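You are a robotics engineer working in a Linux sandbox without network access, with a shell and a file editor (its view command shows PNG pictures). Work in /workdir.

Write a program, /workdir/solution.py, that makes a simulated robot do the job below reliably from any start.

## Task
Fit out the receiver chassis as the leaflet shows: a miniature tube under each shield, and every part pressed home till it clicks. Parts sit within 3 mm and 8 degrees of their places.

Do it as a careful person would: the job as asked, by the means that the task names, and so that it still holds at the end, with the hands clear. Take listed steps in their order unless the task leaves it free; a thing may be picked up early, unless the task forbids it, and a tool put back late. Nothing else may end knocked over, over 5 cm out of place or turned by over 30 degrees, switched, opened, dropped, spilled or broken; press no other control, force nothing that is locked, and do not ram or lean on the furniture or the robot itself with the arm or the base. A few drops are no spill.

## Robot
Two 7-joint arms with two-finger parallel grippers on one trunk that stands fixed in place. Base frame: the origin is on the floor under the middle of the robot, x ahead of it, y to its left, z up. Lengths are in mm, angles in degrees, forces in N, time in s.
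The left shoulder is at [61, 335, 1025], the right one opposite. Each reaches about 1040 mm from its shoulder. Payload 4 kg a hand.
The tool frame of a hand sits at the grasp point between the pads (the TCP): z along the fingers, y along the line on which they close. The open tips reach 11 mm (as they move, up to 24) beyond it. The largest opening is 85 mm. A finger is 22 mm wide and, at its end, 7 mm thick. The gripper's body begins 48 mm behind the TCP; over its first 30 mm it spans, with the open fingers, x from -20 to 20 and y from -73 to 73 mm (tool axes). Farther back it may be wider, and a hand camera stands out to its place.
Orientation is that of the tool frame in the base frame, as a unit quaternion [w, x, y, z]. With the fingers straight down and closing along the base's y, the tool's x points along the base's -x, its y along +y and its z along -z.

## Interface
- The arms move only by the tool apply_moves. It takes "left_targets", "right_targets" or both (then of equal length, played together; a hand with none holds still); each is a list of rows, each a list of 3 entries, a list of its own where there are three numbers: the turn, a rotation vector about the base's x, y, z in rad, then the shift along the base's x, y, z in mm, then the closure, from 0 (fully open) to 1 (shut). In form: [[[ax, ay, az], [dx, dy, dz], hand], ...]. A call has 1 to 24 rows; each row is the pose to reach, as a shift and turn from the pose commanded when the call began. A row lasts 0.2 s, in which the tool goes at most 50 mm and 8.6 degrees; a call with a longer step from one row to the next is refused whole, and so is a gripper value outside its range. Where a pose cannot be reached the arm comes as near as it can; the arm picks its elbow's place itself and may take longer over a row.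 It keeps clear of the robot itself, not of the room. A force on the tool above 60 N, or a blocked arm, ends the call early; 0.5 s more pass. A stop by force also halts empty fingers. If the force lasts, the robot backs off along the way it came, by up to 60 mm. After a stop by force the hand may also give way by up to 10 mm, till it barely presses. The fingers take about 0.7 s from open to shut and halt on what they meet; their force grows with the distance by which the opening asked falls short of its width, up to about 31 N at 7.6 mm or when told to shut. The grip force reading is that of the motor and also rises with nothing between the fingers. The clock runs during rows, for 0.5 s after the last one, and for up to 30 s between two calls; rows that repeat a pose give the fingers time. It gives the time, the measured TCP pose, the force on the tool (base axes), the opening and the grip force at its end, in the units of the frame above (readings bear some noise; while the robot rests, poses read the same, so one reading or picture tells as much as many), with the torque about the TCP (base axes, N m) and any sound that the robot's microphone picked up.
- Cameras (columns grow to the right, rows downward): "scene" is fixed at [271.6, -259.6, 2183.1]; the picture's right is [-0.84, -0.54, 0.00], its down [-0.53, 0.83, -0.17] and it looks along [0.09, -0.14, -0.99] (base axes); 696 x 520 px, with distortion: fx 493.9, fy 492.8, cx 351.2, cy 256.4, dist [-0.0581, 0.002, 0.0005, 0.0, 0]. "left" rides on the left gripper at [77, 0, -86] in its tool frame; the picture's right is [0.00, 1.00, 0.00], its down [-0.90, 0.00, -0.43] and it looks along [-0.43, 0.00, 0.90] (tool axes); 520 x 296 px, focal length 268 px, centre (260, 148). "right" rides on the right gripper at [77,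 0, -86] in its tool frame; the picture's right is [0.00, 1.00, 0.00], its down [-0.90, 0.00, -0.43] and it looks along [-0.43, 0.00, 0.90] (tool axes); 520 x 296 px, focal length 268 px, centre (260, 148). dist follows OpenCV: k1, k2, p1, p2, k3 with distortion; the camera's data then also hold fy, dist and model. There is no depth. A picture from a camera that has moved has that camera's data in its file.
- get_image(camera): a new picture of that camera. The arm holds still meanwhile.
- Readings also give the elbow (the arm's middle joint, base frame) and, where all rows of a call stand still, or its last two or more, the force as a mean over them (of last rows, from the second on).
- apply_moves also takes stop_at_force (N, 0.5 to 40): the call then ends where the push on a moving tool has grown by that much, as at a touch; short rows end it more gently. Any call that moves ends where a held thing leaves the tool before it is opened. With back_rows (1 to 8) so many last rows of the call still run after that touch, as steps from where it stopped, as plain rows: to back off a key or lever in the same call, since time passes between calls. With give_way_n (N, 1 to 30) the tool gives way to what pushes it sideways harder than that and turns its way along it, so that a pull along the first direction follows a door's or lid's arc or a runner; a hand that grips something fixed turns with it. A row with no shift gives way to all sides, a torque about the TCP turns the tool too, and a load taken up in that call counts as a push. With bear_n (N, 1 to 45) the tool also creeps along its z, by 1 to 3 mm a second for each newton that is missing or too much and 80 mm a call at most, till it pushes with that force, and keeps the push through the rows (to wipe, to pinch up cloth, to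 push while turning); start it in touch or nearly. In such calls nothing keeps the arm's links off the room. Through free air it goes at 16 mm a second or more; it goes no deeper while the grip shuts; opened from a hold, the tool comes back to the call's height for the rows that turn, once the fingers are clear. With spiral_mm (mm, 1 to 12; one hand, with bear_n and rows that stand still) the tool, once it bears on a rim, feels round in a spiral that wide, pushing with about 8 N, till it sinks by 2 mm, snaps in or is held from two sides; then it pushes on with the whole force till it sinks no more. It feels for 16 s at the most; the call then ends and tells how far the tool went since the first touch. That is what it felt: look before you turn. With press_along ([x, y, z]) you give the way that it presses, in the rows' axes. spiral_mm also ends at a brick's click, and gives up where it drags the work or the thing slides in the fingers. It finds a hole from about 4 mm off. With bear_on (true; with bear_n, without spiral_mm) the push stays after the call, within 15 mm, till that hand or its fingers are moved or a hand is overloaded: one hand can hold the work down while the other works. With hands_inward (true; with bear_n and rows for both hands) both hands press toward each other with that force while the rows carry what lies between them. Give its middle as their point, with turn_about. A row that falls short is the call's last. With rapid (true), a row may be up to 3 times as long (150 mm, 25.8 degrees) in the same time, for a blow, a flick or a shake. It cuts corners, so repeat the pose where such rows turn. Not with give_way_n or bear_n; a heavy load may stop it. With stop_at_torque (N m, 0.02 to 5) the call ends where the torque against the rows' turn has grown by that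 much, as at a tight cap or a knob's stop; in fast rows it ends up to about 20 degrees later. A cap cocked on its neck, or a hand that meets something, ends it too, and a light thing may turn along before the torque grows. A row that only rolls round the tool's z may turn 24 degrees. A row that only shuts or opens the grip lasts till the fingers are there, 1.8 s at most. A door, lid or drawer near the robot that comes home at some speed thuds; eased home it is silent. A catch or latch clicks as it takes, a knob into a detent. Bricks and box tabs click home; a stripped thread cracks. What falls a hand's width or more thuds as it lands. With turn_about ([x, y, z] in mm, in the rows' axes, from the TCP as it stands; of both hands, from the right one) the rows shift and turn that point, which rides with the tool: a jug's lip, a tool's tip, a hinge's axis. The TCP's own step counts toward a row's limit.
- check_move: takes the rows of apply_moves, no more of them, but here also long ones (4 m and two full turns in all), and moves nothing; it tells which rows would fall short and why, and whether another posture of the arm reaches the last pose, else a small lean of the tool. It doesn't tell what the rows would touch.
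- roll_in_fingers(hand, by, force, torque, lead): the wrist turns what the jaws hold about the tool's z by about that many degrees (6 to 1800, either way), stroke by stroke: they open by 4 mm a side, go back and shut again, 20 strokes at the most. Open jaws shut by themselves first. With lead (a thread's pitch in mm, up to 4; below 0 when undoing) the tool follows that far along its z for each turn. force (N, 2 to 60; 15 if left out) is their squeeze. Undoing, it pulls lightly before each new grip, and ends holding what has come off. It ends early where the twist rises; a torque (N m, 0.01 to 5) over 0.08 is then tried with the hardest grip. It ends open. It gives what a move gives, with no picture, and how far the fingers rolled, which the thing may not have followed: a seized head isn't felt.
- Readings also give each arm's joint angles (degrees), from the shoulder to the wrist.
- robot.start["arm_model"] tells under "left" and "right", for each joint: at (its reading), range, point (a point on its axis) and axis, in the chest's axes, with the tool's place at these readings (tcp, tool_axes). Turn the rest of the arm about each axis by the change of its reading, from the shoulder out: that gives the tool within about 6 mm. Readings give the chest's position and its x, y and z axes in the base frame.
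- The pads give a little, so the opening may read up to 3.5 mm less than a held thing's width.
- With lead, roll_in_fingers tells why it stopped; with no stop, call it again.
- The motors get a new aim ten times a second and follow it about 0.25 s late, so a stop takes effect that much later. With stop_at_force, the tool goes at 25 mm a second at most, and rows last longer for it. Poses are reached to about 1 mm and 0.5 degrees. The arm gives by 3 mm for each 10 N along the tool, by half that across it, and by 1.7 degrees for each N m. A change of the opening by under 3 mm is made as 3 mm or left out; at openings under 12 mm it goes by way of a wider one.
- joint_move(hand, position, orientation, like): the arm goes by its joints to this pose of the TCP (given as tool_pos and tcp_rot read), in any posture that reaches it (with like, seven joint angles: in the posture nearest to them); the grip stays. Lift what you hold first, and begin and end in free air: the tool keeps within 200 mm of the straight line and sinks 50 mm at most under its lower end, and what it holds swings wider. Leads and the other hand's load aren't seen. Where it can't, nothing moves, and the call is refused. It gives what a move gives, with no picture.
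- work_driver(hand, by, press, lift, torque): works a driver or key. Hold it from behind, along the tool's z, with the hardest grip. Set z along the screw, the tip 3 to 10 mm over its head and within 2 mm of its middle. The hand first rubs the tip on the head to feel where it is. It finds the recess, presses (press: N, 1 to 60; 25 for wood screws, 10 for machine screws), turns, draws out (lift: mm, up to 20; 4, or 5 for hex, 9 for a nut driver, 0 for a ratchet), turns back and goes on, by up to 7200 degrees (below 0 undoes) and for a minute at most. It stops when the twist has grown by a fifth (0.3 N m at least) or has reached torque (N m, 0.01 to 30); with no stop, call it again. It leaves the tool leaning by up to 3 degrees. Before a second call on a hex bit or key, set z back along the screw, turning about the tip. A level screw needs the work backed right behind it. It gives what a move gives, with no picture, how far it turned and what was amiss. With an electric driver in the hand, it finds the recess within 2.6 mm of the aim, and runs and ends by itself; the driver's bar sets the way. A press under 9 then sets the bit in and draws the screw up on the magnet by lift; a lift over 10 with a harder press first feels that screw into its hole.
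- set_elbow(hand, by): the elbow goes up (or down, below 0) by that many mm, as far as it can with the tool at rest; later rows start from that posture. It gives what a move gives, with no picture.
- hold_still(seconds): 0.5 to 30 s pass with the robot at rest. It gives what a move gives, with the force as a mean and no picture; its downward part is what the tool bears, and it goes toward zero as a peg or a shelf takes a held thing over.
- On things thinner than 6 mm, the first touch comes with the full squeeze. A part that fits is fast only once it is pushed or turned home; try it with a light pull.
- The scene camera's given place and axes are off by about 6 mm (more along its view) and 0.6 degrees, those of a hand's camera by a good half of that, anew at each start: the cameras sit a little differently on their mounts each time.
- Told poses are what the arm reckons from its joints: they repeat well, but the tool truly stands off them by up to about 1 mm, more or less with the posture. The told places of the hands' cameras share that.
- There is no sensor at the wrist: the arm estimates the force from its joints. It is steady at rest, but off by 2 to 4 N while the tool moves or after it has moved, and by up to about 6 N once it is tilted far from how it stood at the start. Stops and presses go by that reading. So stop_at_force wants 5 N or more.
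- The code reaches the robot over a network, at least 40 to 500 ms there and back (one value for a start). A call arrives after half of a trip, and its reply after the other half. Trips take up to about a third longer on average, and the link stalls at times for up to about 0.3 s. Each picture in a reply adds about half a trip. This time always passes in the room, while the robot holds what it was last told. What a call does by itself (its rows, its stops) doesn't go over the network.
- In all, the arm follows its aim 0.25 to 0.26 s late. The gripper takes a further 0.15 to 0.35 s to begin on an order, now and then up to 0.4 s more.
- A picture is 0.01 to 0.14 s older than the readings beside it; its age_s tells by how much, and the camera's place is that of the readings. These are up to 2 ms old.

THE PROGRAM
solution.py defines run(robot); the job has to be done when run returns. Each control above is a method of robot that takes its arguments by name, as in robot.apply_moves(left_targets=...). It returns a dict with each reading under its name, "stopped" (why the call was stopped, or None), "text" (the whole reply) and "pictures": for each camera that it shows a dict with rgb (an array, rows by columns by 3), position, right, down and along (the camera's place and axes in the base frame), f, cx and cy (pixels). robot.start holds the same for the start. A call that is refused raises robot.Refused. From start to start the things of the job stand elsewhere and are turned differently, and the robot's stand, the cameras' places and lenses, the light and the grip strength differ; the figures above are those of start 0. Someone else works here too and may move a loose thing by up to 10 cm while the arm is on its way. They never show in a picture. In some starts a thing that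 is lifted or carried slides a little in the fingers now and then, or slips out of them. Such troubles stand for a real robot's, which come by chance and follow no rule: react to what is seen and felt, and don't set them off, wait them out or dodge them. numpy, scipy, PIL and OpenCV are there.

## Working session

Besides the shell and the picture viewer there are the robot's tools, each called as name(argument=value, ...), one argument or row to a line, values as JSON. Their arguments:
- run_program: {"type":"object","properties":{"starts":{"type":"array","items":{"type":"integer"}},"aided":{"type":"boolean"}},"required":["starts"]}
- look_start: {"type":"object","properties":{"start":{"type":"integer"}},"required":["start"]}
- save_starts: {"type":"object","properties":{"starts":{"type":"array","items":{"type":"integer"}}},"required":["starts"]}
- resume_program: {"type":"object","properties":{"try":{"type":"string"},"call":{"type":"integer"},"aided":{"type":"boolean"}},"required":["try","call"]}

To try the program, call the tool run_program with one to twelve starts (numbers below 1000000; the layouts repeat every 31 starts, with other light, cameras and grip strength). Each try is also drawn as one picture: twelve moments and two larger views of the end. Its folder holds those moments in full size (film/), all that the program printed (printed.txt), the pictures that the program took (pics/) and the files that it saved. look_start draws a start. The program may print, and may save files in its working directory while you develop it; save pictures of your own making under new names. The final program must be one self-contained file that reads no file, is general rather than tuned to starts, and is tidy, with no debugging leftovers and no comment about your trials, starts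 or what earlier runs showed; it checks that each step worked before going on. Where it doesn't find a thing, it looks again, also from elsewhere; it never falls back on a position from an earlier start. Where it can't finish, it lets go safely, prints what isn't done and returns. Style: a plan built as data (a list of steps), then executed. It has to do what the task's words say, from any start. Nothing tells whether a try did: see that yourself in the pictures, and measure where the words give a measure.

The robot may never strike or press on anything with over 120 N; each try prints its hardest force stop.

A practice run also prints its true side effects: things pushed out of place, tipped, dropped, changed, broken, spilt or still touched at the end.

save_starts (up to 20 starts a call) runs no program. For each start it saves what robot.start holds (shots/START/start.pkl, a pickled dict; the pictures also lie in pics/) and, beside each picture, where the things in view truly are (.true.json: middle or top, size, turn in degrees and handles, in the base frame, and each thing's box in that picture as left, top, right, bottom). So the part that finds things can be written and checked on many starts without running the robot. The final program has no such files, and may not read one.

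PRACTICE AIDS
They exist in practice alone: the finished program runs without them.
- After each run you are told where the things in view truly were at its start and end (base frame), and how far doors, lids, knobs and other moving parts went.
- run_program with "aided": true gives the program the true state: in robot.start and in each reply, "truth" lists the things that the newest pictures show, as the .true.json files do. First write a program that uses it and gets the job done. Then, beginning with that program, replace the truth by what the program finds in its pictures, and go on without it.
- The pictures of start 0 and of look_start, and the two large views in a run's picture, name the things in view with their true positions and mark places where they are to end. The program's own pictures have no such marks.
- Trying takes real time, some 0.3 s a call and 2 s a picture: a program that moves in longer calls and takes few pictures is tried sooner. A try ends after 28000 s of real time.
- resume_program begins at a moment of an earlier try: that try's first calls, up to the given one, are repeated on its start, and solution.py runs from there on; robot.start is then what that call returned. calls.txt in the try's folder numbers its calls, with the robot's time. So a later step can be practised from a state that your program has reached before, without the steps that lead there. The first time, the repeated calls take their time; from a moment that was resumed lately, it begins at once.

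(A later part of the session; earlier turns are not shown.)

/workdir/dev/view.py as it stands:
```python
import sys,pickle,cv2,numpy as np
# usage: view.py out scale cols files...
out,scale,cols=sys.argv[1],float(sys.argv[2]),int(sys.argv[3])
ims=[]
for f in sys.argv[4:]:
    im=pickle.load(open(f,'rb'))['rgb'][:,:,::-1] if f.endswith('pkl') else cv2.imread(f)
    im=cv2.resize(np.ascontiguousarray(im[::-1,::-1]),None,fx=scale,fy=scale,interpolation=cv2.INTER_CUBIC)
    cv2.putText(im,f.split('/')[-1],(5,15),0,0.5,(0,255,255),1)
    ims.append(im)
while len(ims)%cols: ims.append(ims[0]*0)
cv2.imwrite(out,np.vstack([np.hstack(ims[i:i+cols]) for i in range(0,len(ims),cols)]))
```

```bash
cd /workdir; sed -i 's/im\[::-1,::-1\]/im/' dev/view.py; head -60 runs/005_start0/printed.txt | cut -c1-200 | grep -v -E "ft_torque|grip_force|chest|opening"; cd runs/005_start0; python3 ../../dev/view.py ../../v/a.png 1.25 3 cR*.pkl;  python3 ../../dev/view.py ../../v/b.png 1.25 3 r[RL]*.pkl
```

```text
time: 11.2
left_tool_pos: [560.4, 329.9, 1019.9]
left_tcp_rot: [-0.002, 0.976, -0.001, 0.216]
left_wrist_force: [0.3, 1.3, -0.9]
left_joint angles: [0.2, 11.8, 0.3, 103.8, 0.3, 39.4, 0.0]
left_elbow: [146.1, 335.1, 1437.0]
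right_tool_pos: [270.8, -604.5, 1020.4]
right_tcp_rot: [-0.001, 0.0, 1.0, 0.0]
right_wrist_force: [0.3, 0.7, -0.4]
right_joint angles: [-59.7, 7.5, -8.0, 103.5, 1.2, 69.2, -128.7]
right_elbow: [83.2, -380.0, 1442.1]
time: 23.5
left_tool_pos: [560.2, 330.1, 1020.0]
left_tcp_rot: [-0.002, 0.976, -0.002, 0.216]
left_wrist_force: [0.4, 0.4, -1.1]
left_joint angles: [0.2, 11.8, 0.2, 103.8, 0.3, 39.4, 0.0]
left_elbow: [146.1, 335.1, 1437.0]
right_tool_pos: [559.8, -329.6, 1020.3]
right_tcp_rot: [-0.001, 0.976, 0.001, 0.217]
right_wrist_force: [-1.2, -0.1, -0.2]
right_joint angles: [-3.8, 11.9, -4.3, 103.9, 1.2, 39.2, -0.8]
right_elbow: [146.0, -341.1, 1436.9]
cR00 [ 659. -150. 1005.] [-0.22  0.3   0.39] [-0.14  0.04  0.09] [21.6, 29.2, 1.2, 80.4, 10.9, 47.4, -26.4] [-1.0, 0.5, 0.2]
cR01 [ 658.2 -150.   905. ] [-0.11 -0.4   0.  ] [-0.02  0.04  0.11] [22.9, 35.5, 3.2, 89.9, 12.7, 31.9, -30.0] [-0.1, 2.4, 0.2]
cR02 [658.1 -80.  895. ] [-0.53  0.    0.1 ] [-0.14  0.04  0.09] [31.5, 39.5, 5.8, 84.1, 13.4, 35.0, -37.1] [-0.5, 1.2, 0.7]
cR03 [ 658.1 -230.   895. ] [-0.33 -0.2   0.3 ] [-0.02  0.04  0.11] [11.7, 33.8, -0.2, 95.4, 11.3, 26.8, -20.7] [0.2, 1.5, -1.1]
cR04 [ 667.7 -172.3  935. ] [ 0.41 -0.79 -0.5 ] [-0.26  0.01  0.11] [-11.2, 39.7, -32.1, 82.5, 9.5, 41.4, 28.4] [-0.5, 1.3, -0.4]
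cR05 [ 686.8 -168.1  937.2] [-0.71 -0.72 -0.58] [0.05 0.18 0.06] [-11.6, 53.5, -42.8, 57.2, 15.9, 69.6, 60.9] [0.8, 1.0, -0.5]
cR06 [ 667.7 -127.7  935. ] [-0.19  0.59  0.1 ] [ 0.03 -0.14  0.09] [37.3, 45.3, 15.6, 65.3, 14.3, 63.0, -77.6] [1.0, 1.4, 0.8]
cR07 [ 658.3 -195.3  938.2] [-0.18 -0.02 -0.4 ] [0.14 0.07 0.28] [27.4, 46.5, 16.7, 58.9, 3.0, 74.8, -86.3] [0.8, 2.0, -0.6]
cR08 [ 609.1 -150.   915.2] [-0.55  0.1   0.14] [ 0.15  0.08 -0.06] [63.7, 35.9, 50.6, 118.8, 49.5, -8.8, -81.3] [-0.8, 1.3, 0.0]
cR09 [ 574.5 -150.   885.8] [0.37 0.1  0.19] [ 0.22  0.15 -0.14] [82.3, 65.5, 71.7, 135.9, 15.6, -41.8, -76.0] [-0.2, 1.0, -0.3]
cR10 [ 648.3 -150.   938.1] [ 0.35  0.2  -0.06] [ 0.23 -0.1   0.02] [11.8, 40.4, -12.8, 69.9, 13.3, 61.5, -26.4] [0.4, 2.1, 0.0]
cR11 [ 603.1 -115.9  889.8] [ 0.59 -0.06 -0.18] [ 0.1   0.32 -0.18] [17.2, 38.5, 4.0, 130.6, 19.7, -50.2, -7.4] [0.3, 2.3, -0.2]
rR00 [ 645.8 -413.   980. ] [-0.17 -0.4  -0.21] [ 0.2  -0.18  0.16] [-39.3, 33.1, -45.6, 90.5, 32.1, 42.4, -15.6] [-0.4, 1.6, 0.0]
rR01 [ 697.9 -413.   906.8] [ 0.03  0.1  -0.07] [-0.14 -0.02  0.08] [-31.2, 40.5, -35.1, 91.8, 40.4, 27.6, -22.9] [0.3, 1.7, 0.3]
rR02 [ 568. -413.  880.] [ 0.15  0.4  -0.29] [ 0.11 -0.07  0.02] [-37.9, 31.2, -35.3, 113.2, 41.3, 19.5, -26.2] [0.1, 2.0, -0.6]
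rR03 [ 642.9 -384.4  936.7] [0.39 0.19 0.02] [-0.09 -0.05  0.05] [-0.5, 30.7, -8.9, 95.3, 42.3, 40.3, -75.8] [-0.7, 1.8, -0.1]
rR04 [ 591.3 -341.1  894.8] [ 0.21 -0.42  0.22] [-0.12 -0.02 -0.06] [36.6, 40.1, 14.4, 123.0, 102.4, 45.7, -162.5] [0.9, 2.3, 1.3]
rR05 [ 565.1 -413.   894.8] [-0.52 -0.1   0.12] [-0.1  -0.   -0.06] [-53.5, 48.9, -48.8, 142.2, 174.3, 55.8, -139.1] [0.3, 3.2, 0.6]
rL00 [664.8 110.  980. ] [ 0.23 -0.3   0.29] [-0.   -0.07  0.  ] [26.8, 33.1, 3.4, 78.6, 11.4, 45.8, -30.6] [0.1, 1.2, -1.7]
rL01 [708.5 117.3 906.8] [-0.11  0.28  0.03] [0.04 0.11 0.15] [20.0, 39.6, -0.7, 84.0, 12.5, 27.5, -20.2] [-0.1, 2.2, -0.4]
rL02 [588. 110. 880.] [-0.25  0.6   0.01] [-0.06 -0.29 -0.25] [36.5, 32.7, 11.4, 102.0, 13.4, 23.9, -39.1] [0.6, 2.4, -0.7]
rL03 [667.4 144.1 936.7] [ 0.01  0.11 -0.08] [ 0.17 -0.11  0.32] [-15.3, 41.8, -40.1, 85.1, 12.5, 36.1, 30.1] [1.5, 1.0, -1.9]
```

View /workdir/v/a.png

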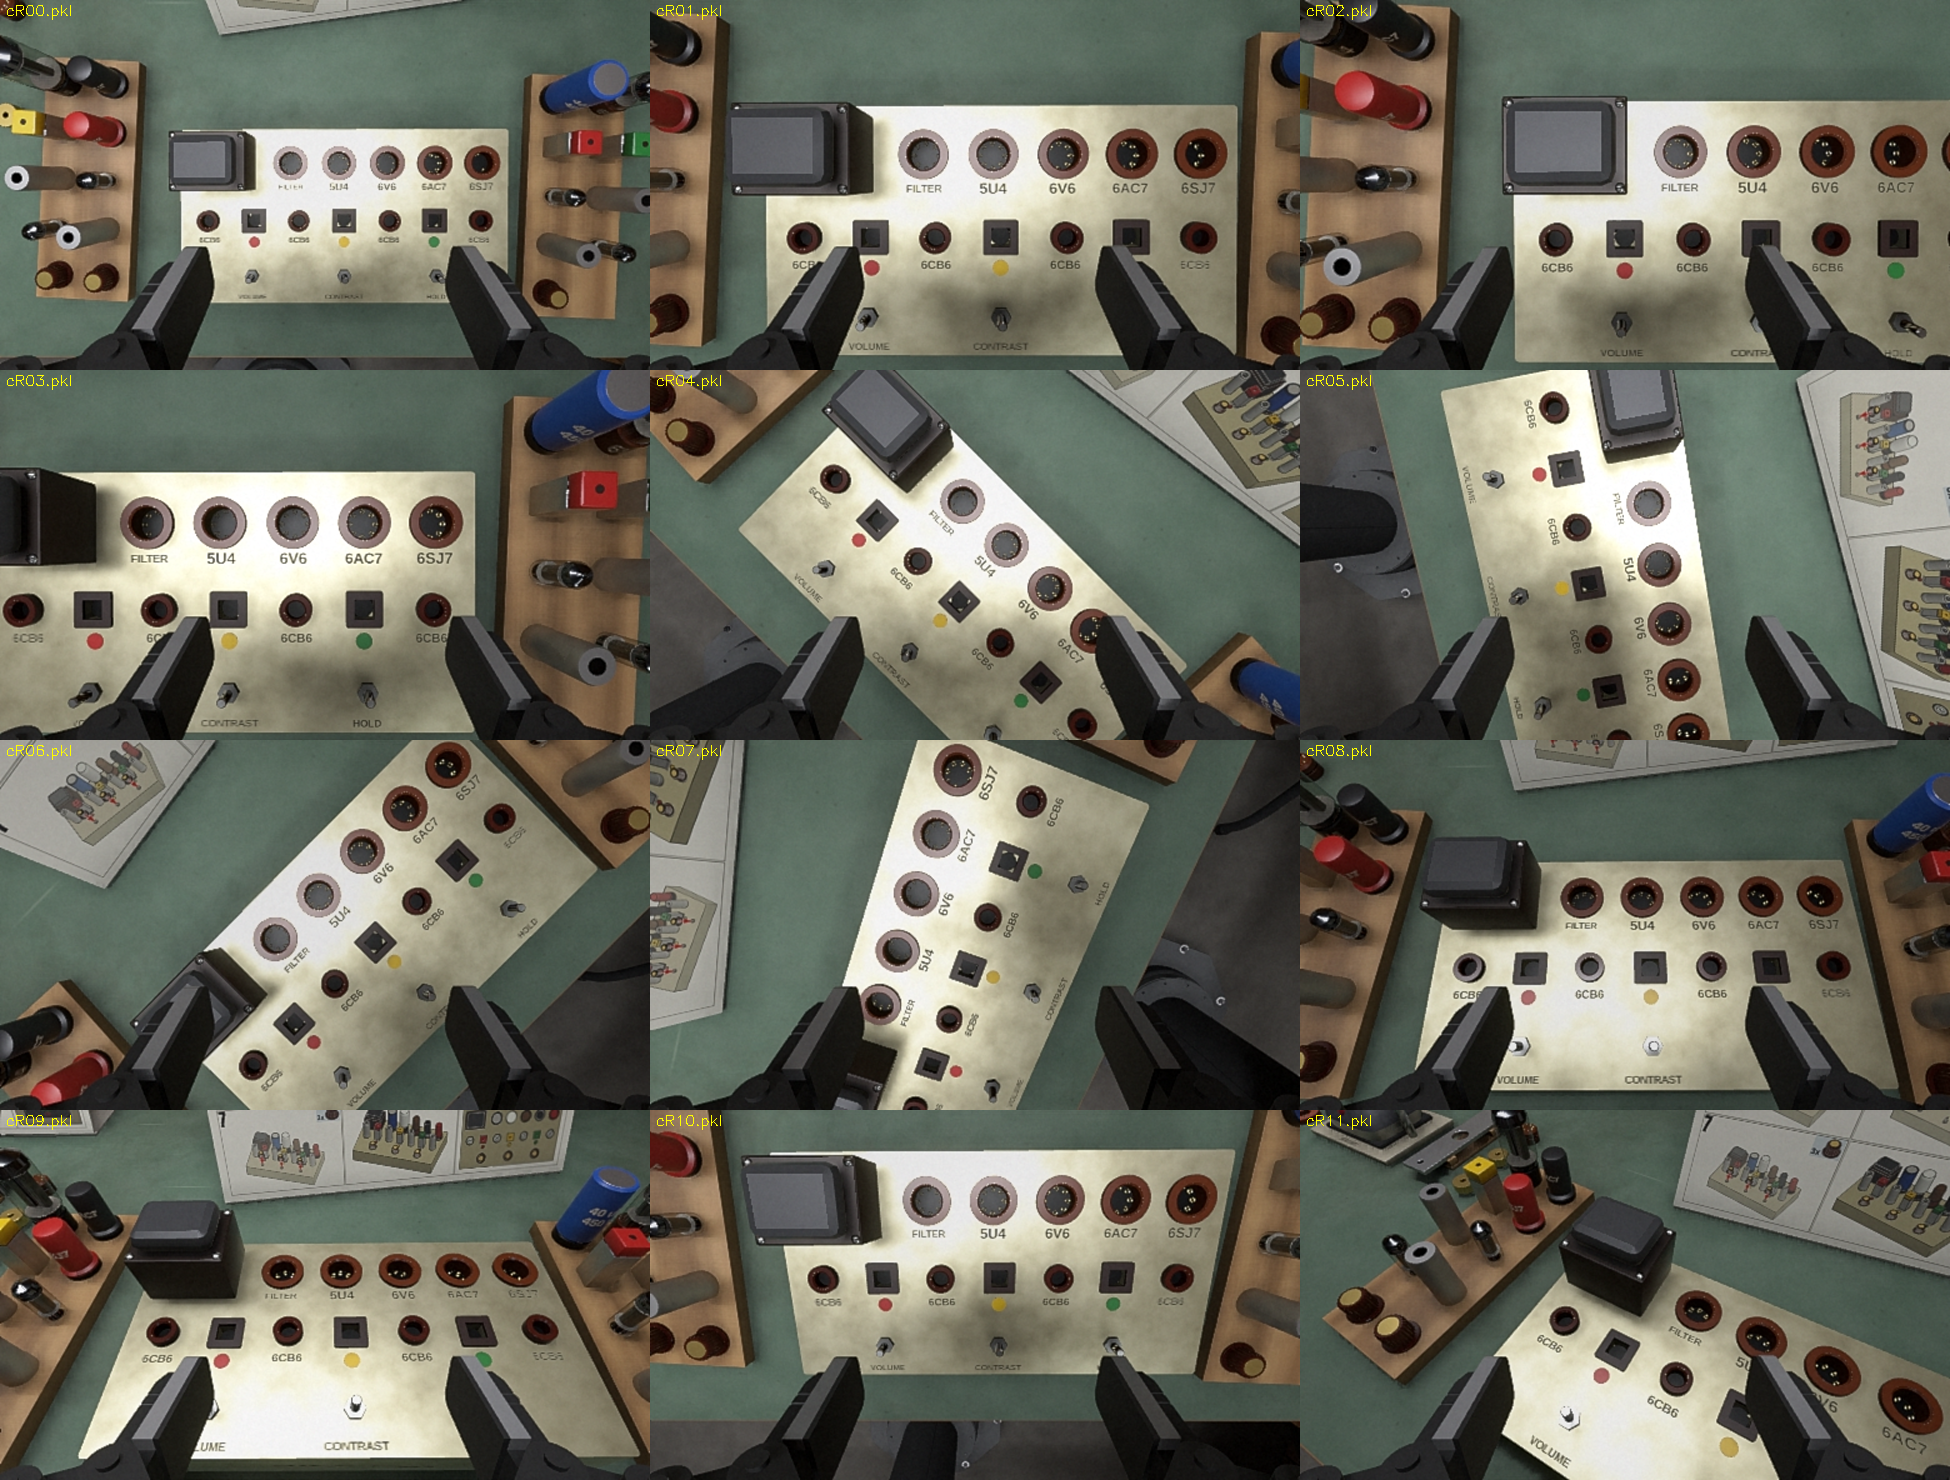

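View /workdir/v/b.png

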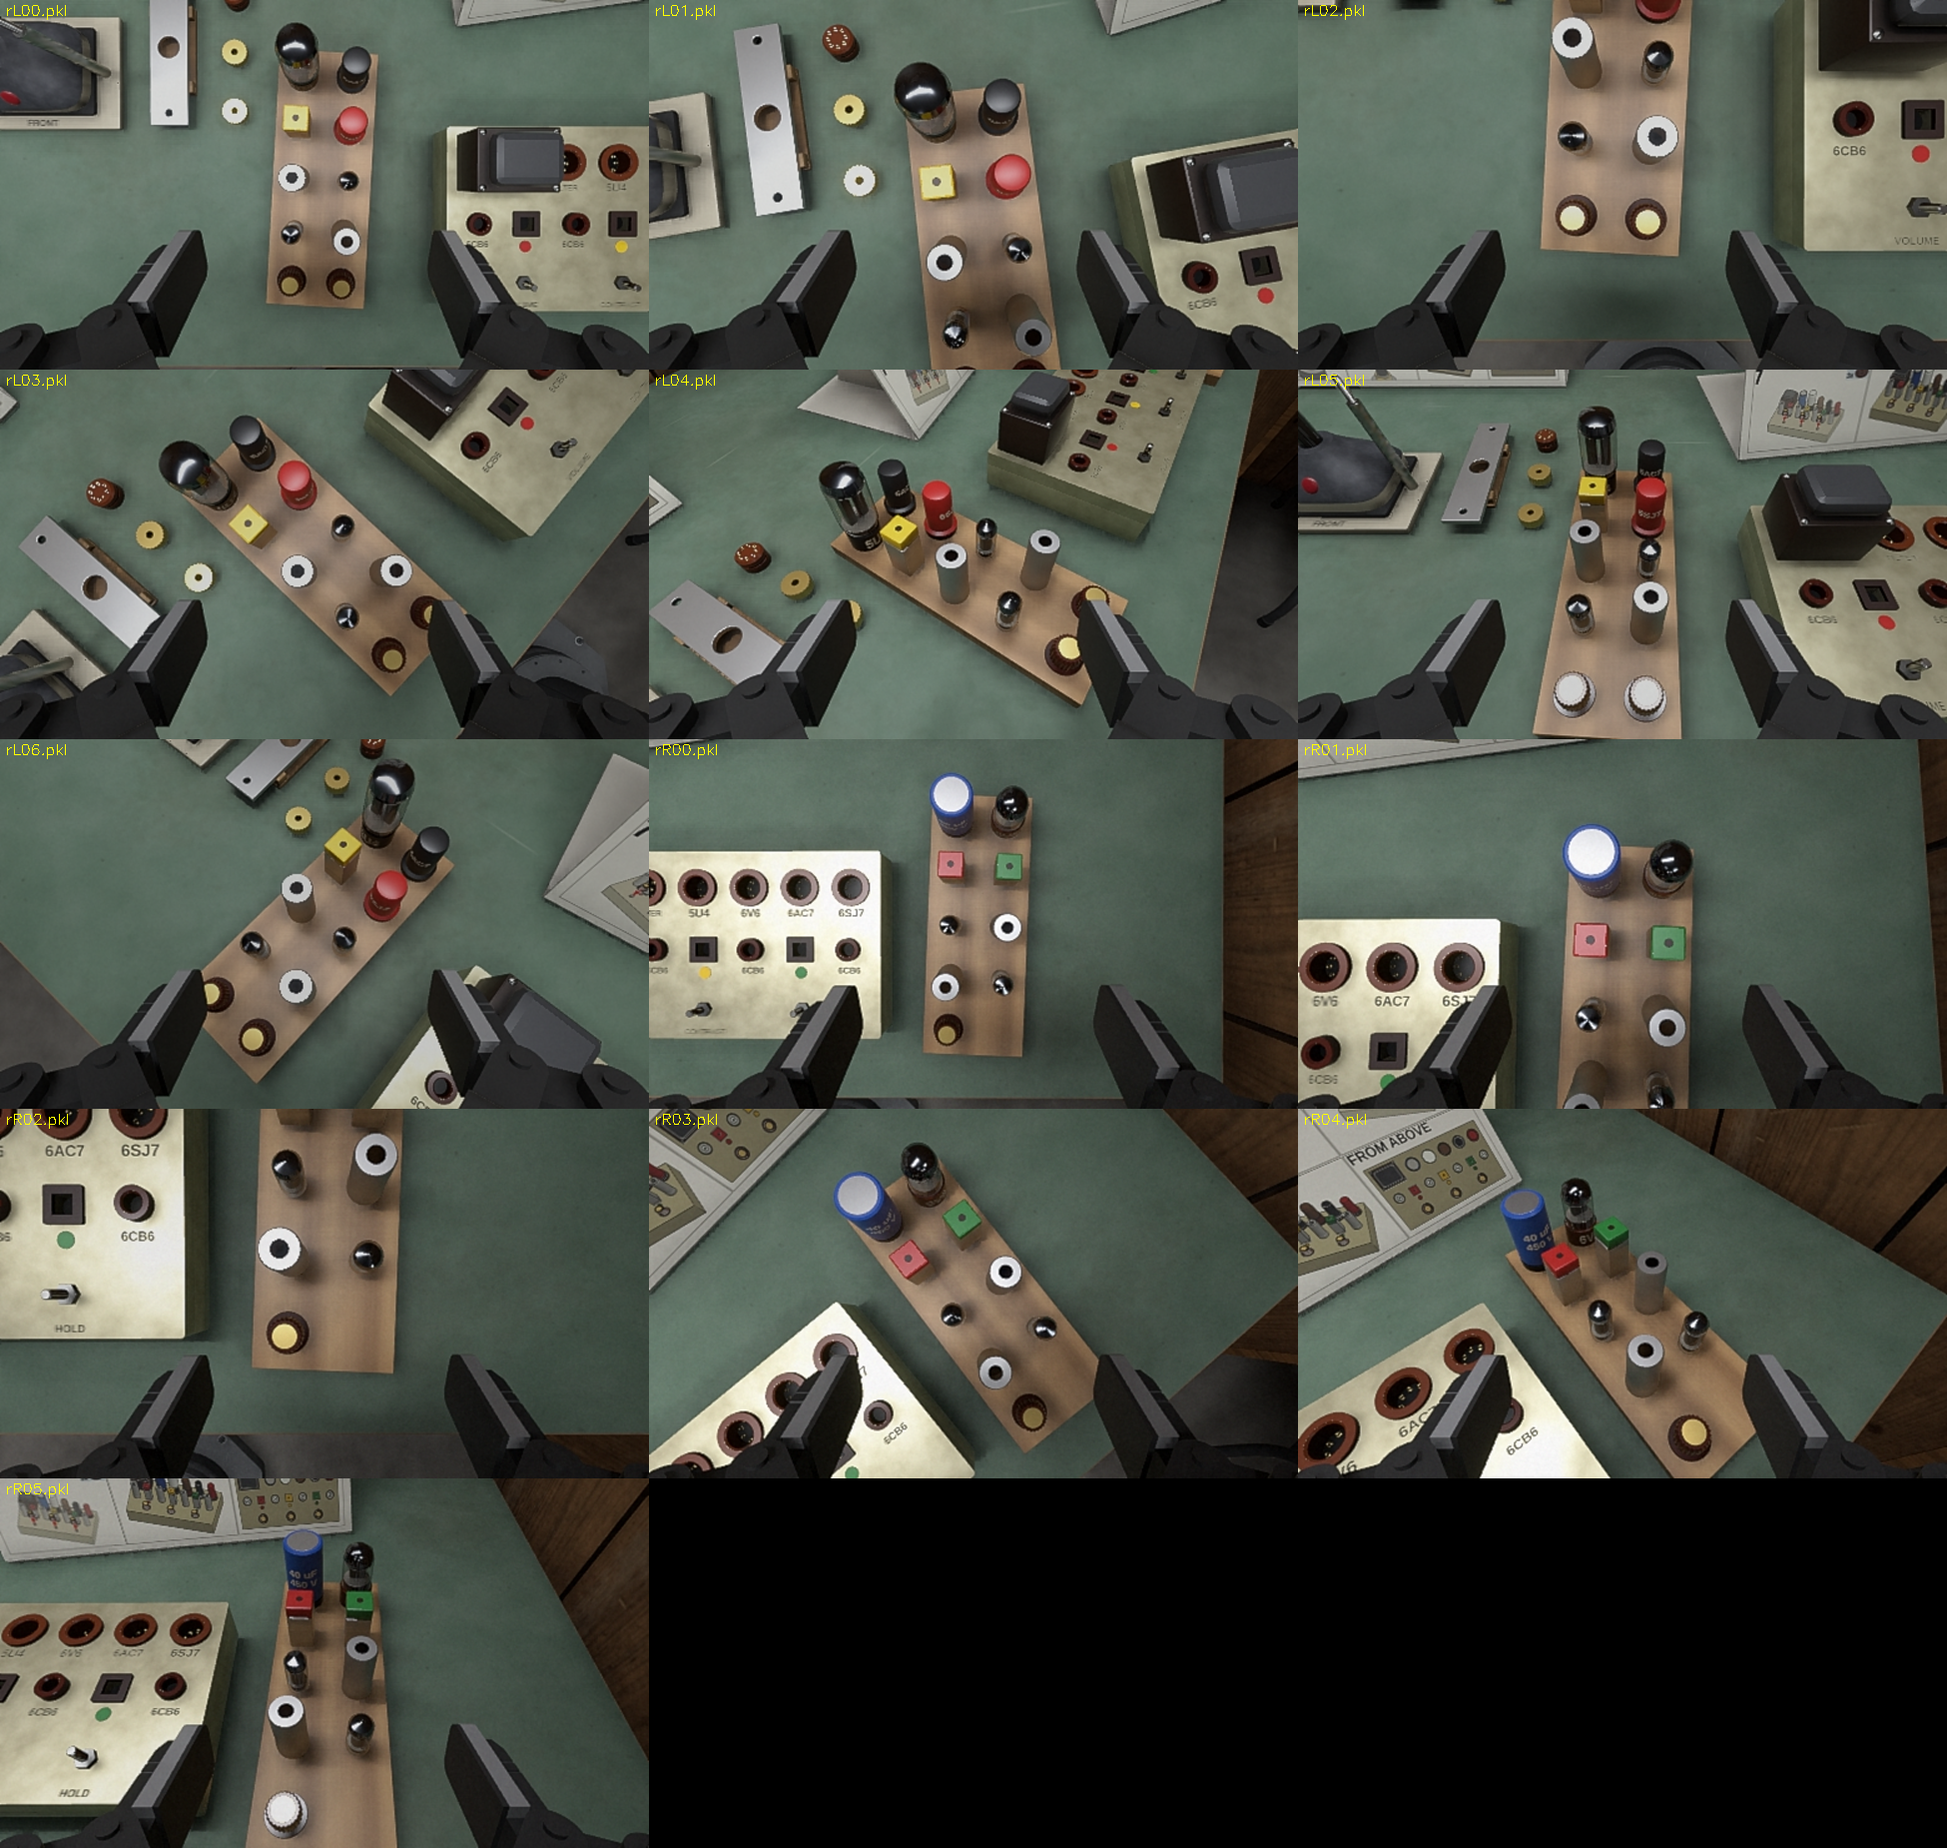

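```bash
cd /workdir; cat > dev/tri.py <<'EOF'
import pickle,numpy as np,cv2,glob
from scipy.optimize import least_squares
from scipy.spatial.transform import Rotation as Rot
np.set_printoptions(precision=2,suppress=True,linewidth=200)
D='runs/005_start0/'
def load(n): return pickle.load(open(D+n+'.pkl','rb'))
def proj(p,X,c=np.zeros(6)):
    R=np.c_[p['right'],p['down'],p['along']]
    R2=R@Rot.from_rotvec(np.radians(c[3:])).as_matrix(); o=p['position']+R@c[:3]
    Y=(X-o)@R2; return Y[...,:2]/Y[...,2:]*p['f']+[p['cx'],p['cy']]
# hand-read points (montage coordinates)
M={'cR01':(650,0),'cR02':(1300,0),'cR03':(0,370),'cR04':(650,370),'cR05':(1300,370),'cR06':(0,740),'cR07':(650,740),'cR08':(1300,740),'cR09':(0,1110),'cR10':(650,1110),'cR11':(1300,1110),'cR00':(0,0)}
obs={'yellow':{'cR00':(344,242),'cR01':(1000,267),'cR03':(229,641),'cR04':(940,621),'cR05':(1562,588),'cR06':(394,961),'cR07':(993,977),'cR08':(1651,997),'cR09':(352,1360),'cR10':(999,1305),'cR11':(1646,1447)},
'red':{'cR00':(254,242),'cR01':(871,267),'cR02':(1624,270),'cR03':(95,641),'cR04':(859,540),'cR05':(1539,474),'cR06':(314,1042),'cR07':(956,1071),'cR08':(1528,997),'cR09':(222,1360),'cR10':(885,1305),'cR11':(1602,1376)},
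'green':{'cR00':(434,241),'cR02':(1896,270),'cR03':(365,641),'cR04':(1021,701),'cR05':(1584,695),'cR06':(476,880),'cR07':(1035,871),'cR10':(1114,1304)},
'rr':{'cR00':(508,129),'cR01':(1236,105),'cR03':(475,472),'cR08':(1842,860),'cR10':(1233,1149)},
'fl':{'cR02':(1515,362),'cR04':(738,529),'cR05':(1441,392),'cR09':(78,1458),'cR11':(1474,1437)},
'shaft1':{'cR08':(1652,1046),'cR09':(356,1401)},
'tr_fl':{'cR02':(1504,192),'cR01':(730,194),'cR08':(1420,897),'cR09':(126,1256),'cR10':(742,1244)},
'tr_fr':{'cR02':(1627,192),'cR01':(851,194),'cR08':(1525,897),'cR09':(232,1256),'cR10':(859,1244)},
'trtop_fl':{'cR02':(1518,176),'cR08':(1429,873),'cR09':(140,1230),'cR01':(734,176)},
}
names=list(obs); P={n:load(n) for n in M}
def f(x):
    r=[]
    for i,k in enumerate(names):
        for n,uv in obs[k].items():
            r.append(proj(P[n],x[6+3*i:9+3*i],x[:6])-((np.array(uv)-M[n]+.5)/1.25-.5))
    return np.r_[np.ravel(r),x[:3]/10,x[3:6]/1]
s=least_squares(f,np.r_[np.zeros(6),np.tile([690,-150,785],len(names))],loss='soft_l1')
print(s.x[:6],np.std(s.fun))
for i,k in enumerate(names): print(k,s.x[6+3*i:9+3*i])
z=s.x[8]
for n in ('cR01',):
    p=P[n]; S=5
    gx,gy=np.meshgrid(np.arange(800,570,-1/S),np.arange(30,-330,-1/S),indexing='ij')
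    uv=proj(p,np.stack([gx,gy,gx*0+z],-1),s.x[:6]).astype(np.float32)
    im=cv2.remap(p['rgb'][:,:,::-1],uv[...,0],uv[...,1],cv2.INTER_CUBIC)
    cv2.imwrite('v/a.png',im)
EOF
python3 dev/tri.py
```

```text
[ 0.4  -3.42 -1.2  -0.48 -0.53  0.35] 6.884183961257342
yellow [ 635.16 -166.02  786.33]
red [635.62 -77.88 787.  ]
green [ 635.14 -254.86  786.81]
rr [ 745.51 -327.35  784.2 ]
fl [575.62  -5.99 786.3 ]
shaft1 [ 602.14 -165.78  802.92]
tr_fl [689.34 -17.8  836.07]
tr_fr [688.86 -81.58 833.17]
trtop_fl [697.96 -29.65 849.1 ]
```

View /workdir/v/a.png

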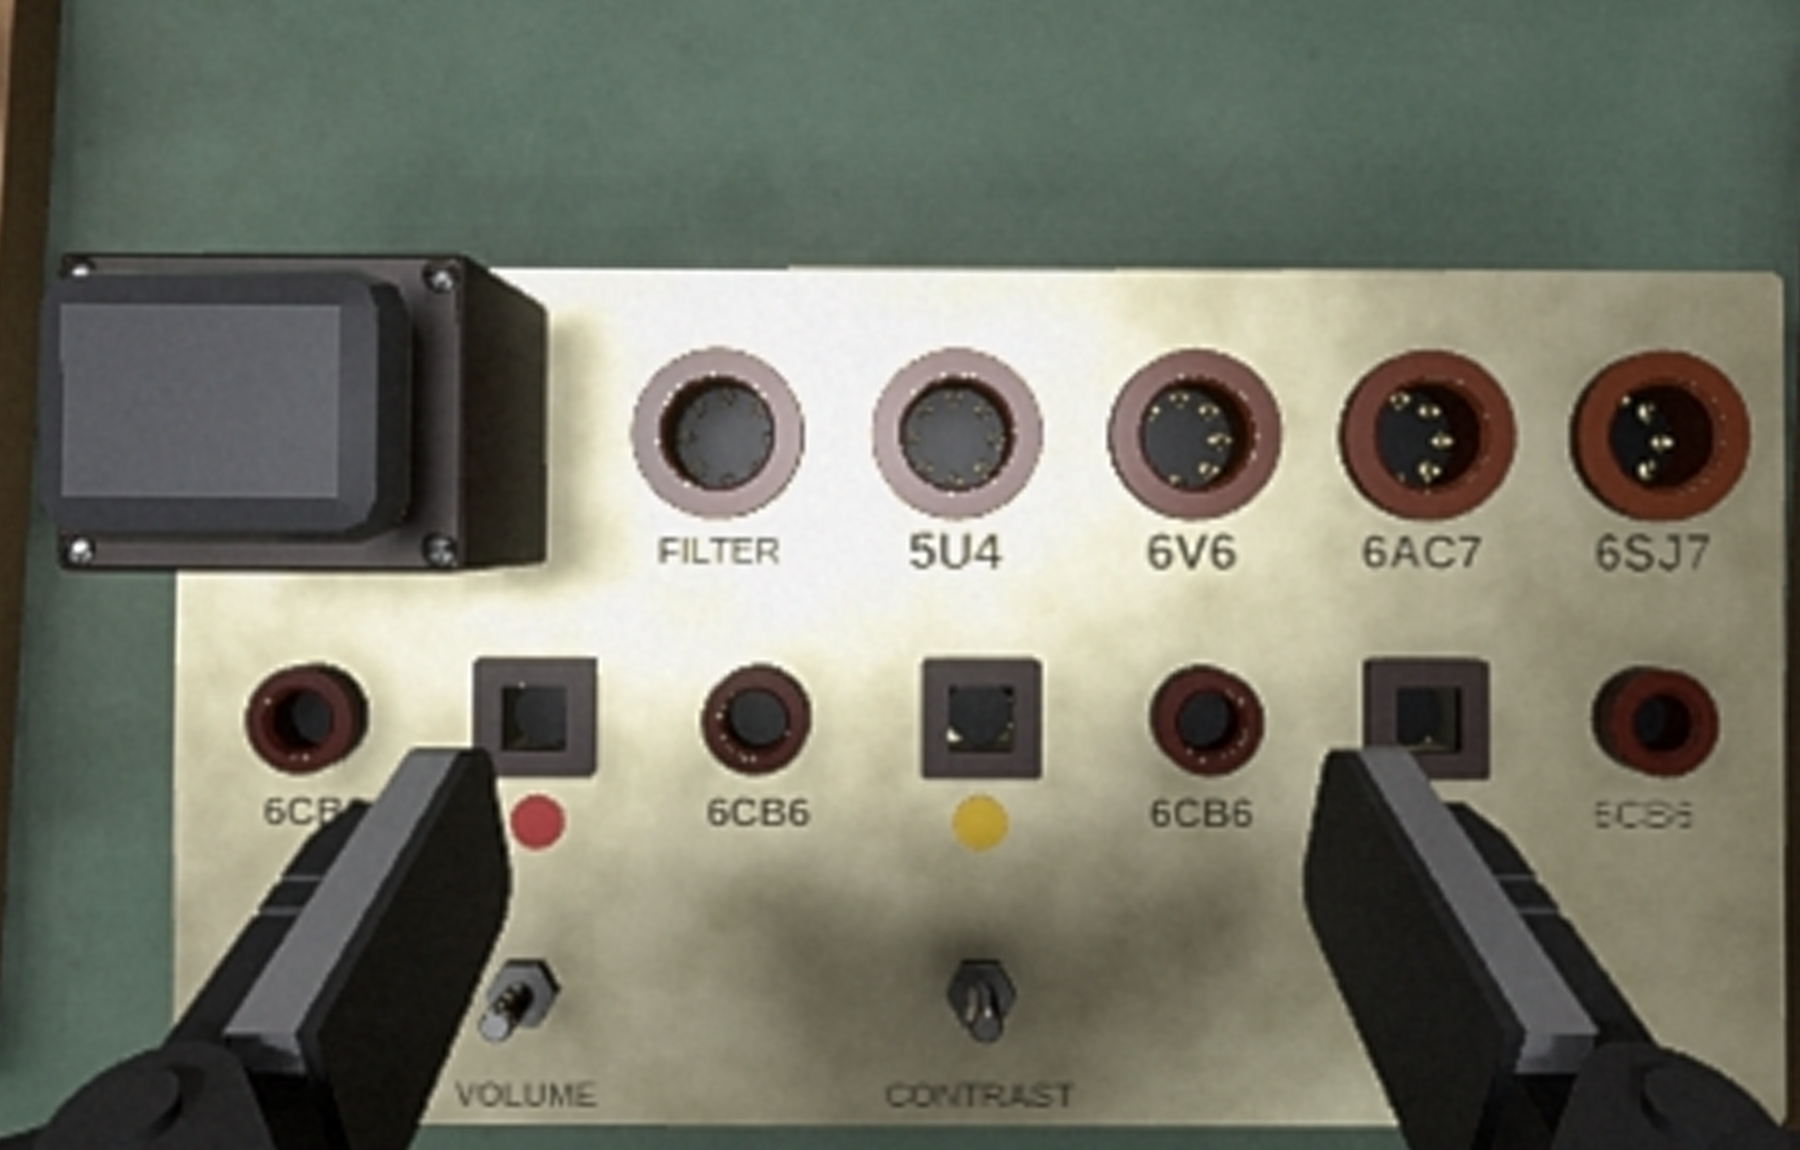

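```bash
cd /workdir; python3 -c "
import pickle,cv2,numpy as np
def crop(f,x,y,w,h,s):
    im=pickle.load(open(f,'rb'))['rgb'][:,:,::-1]
    im=(255*(im/255.)**0.7).astype(np.uint8)
    return cv2.resize(im[y:y+h,x:x+w],None,fx=s,fy=s,interpolation=cv2.INTER_CUBIC)
a=crop('runs/005_start0/cR11.pkl',90,130,300,150,6)
b=crop('runs/005_start0/rL04.pkl',120,60,300,220,6)
cv2.imwrite('v/a.png',np.vstack([a,b[:1200]]))
"
```

```text
(no output)
```

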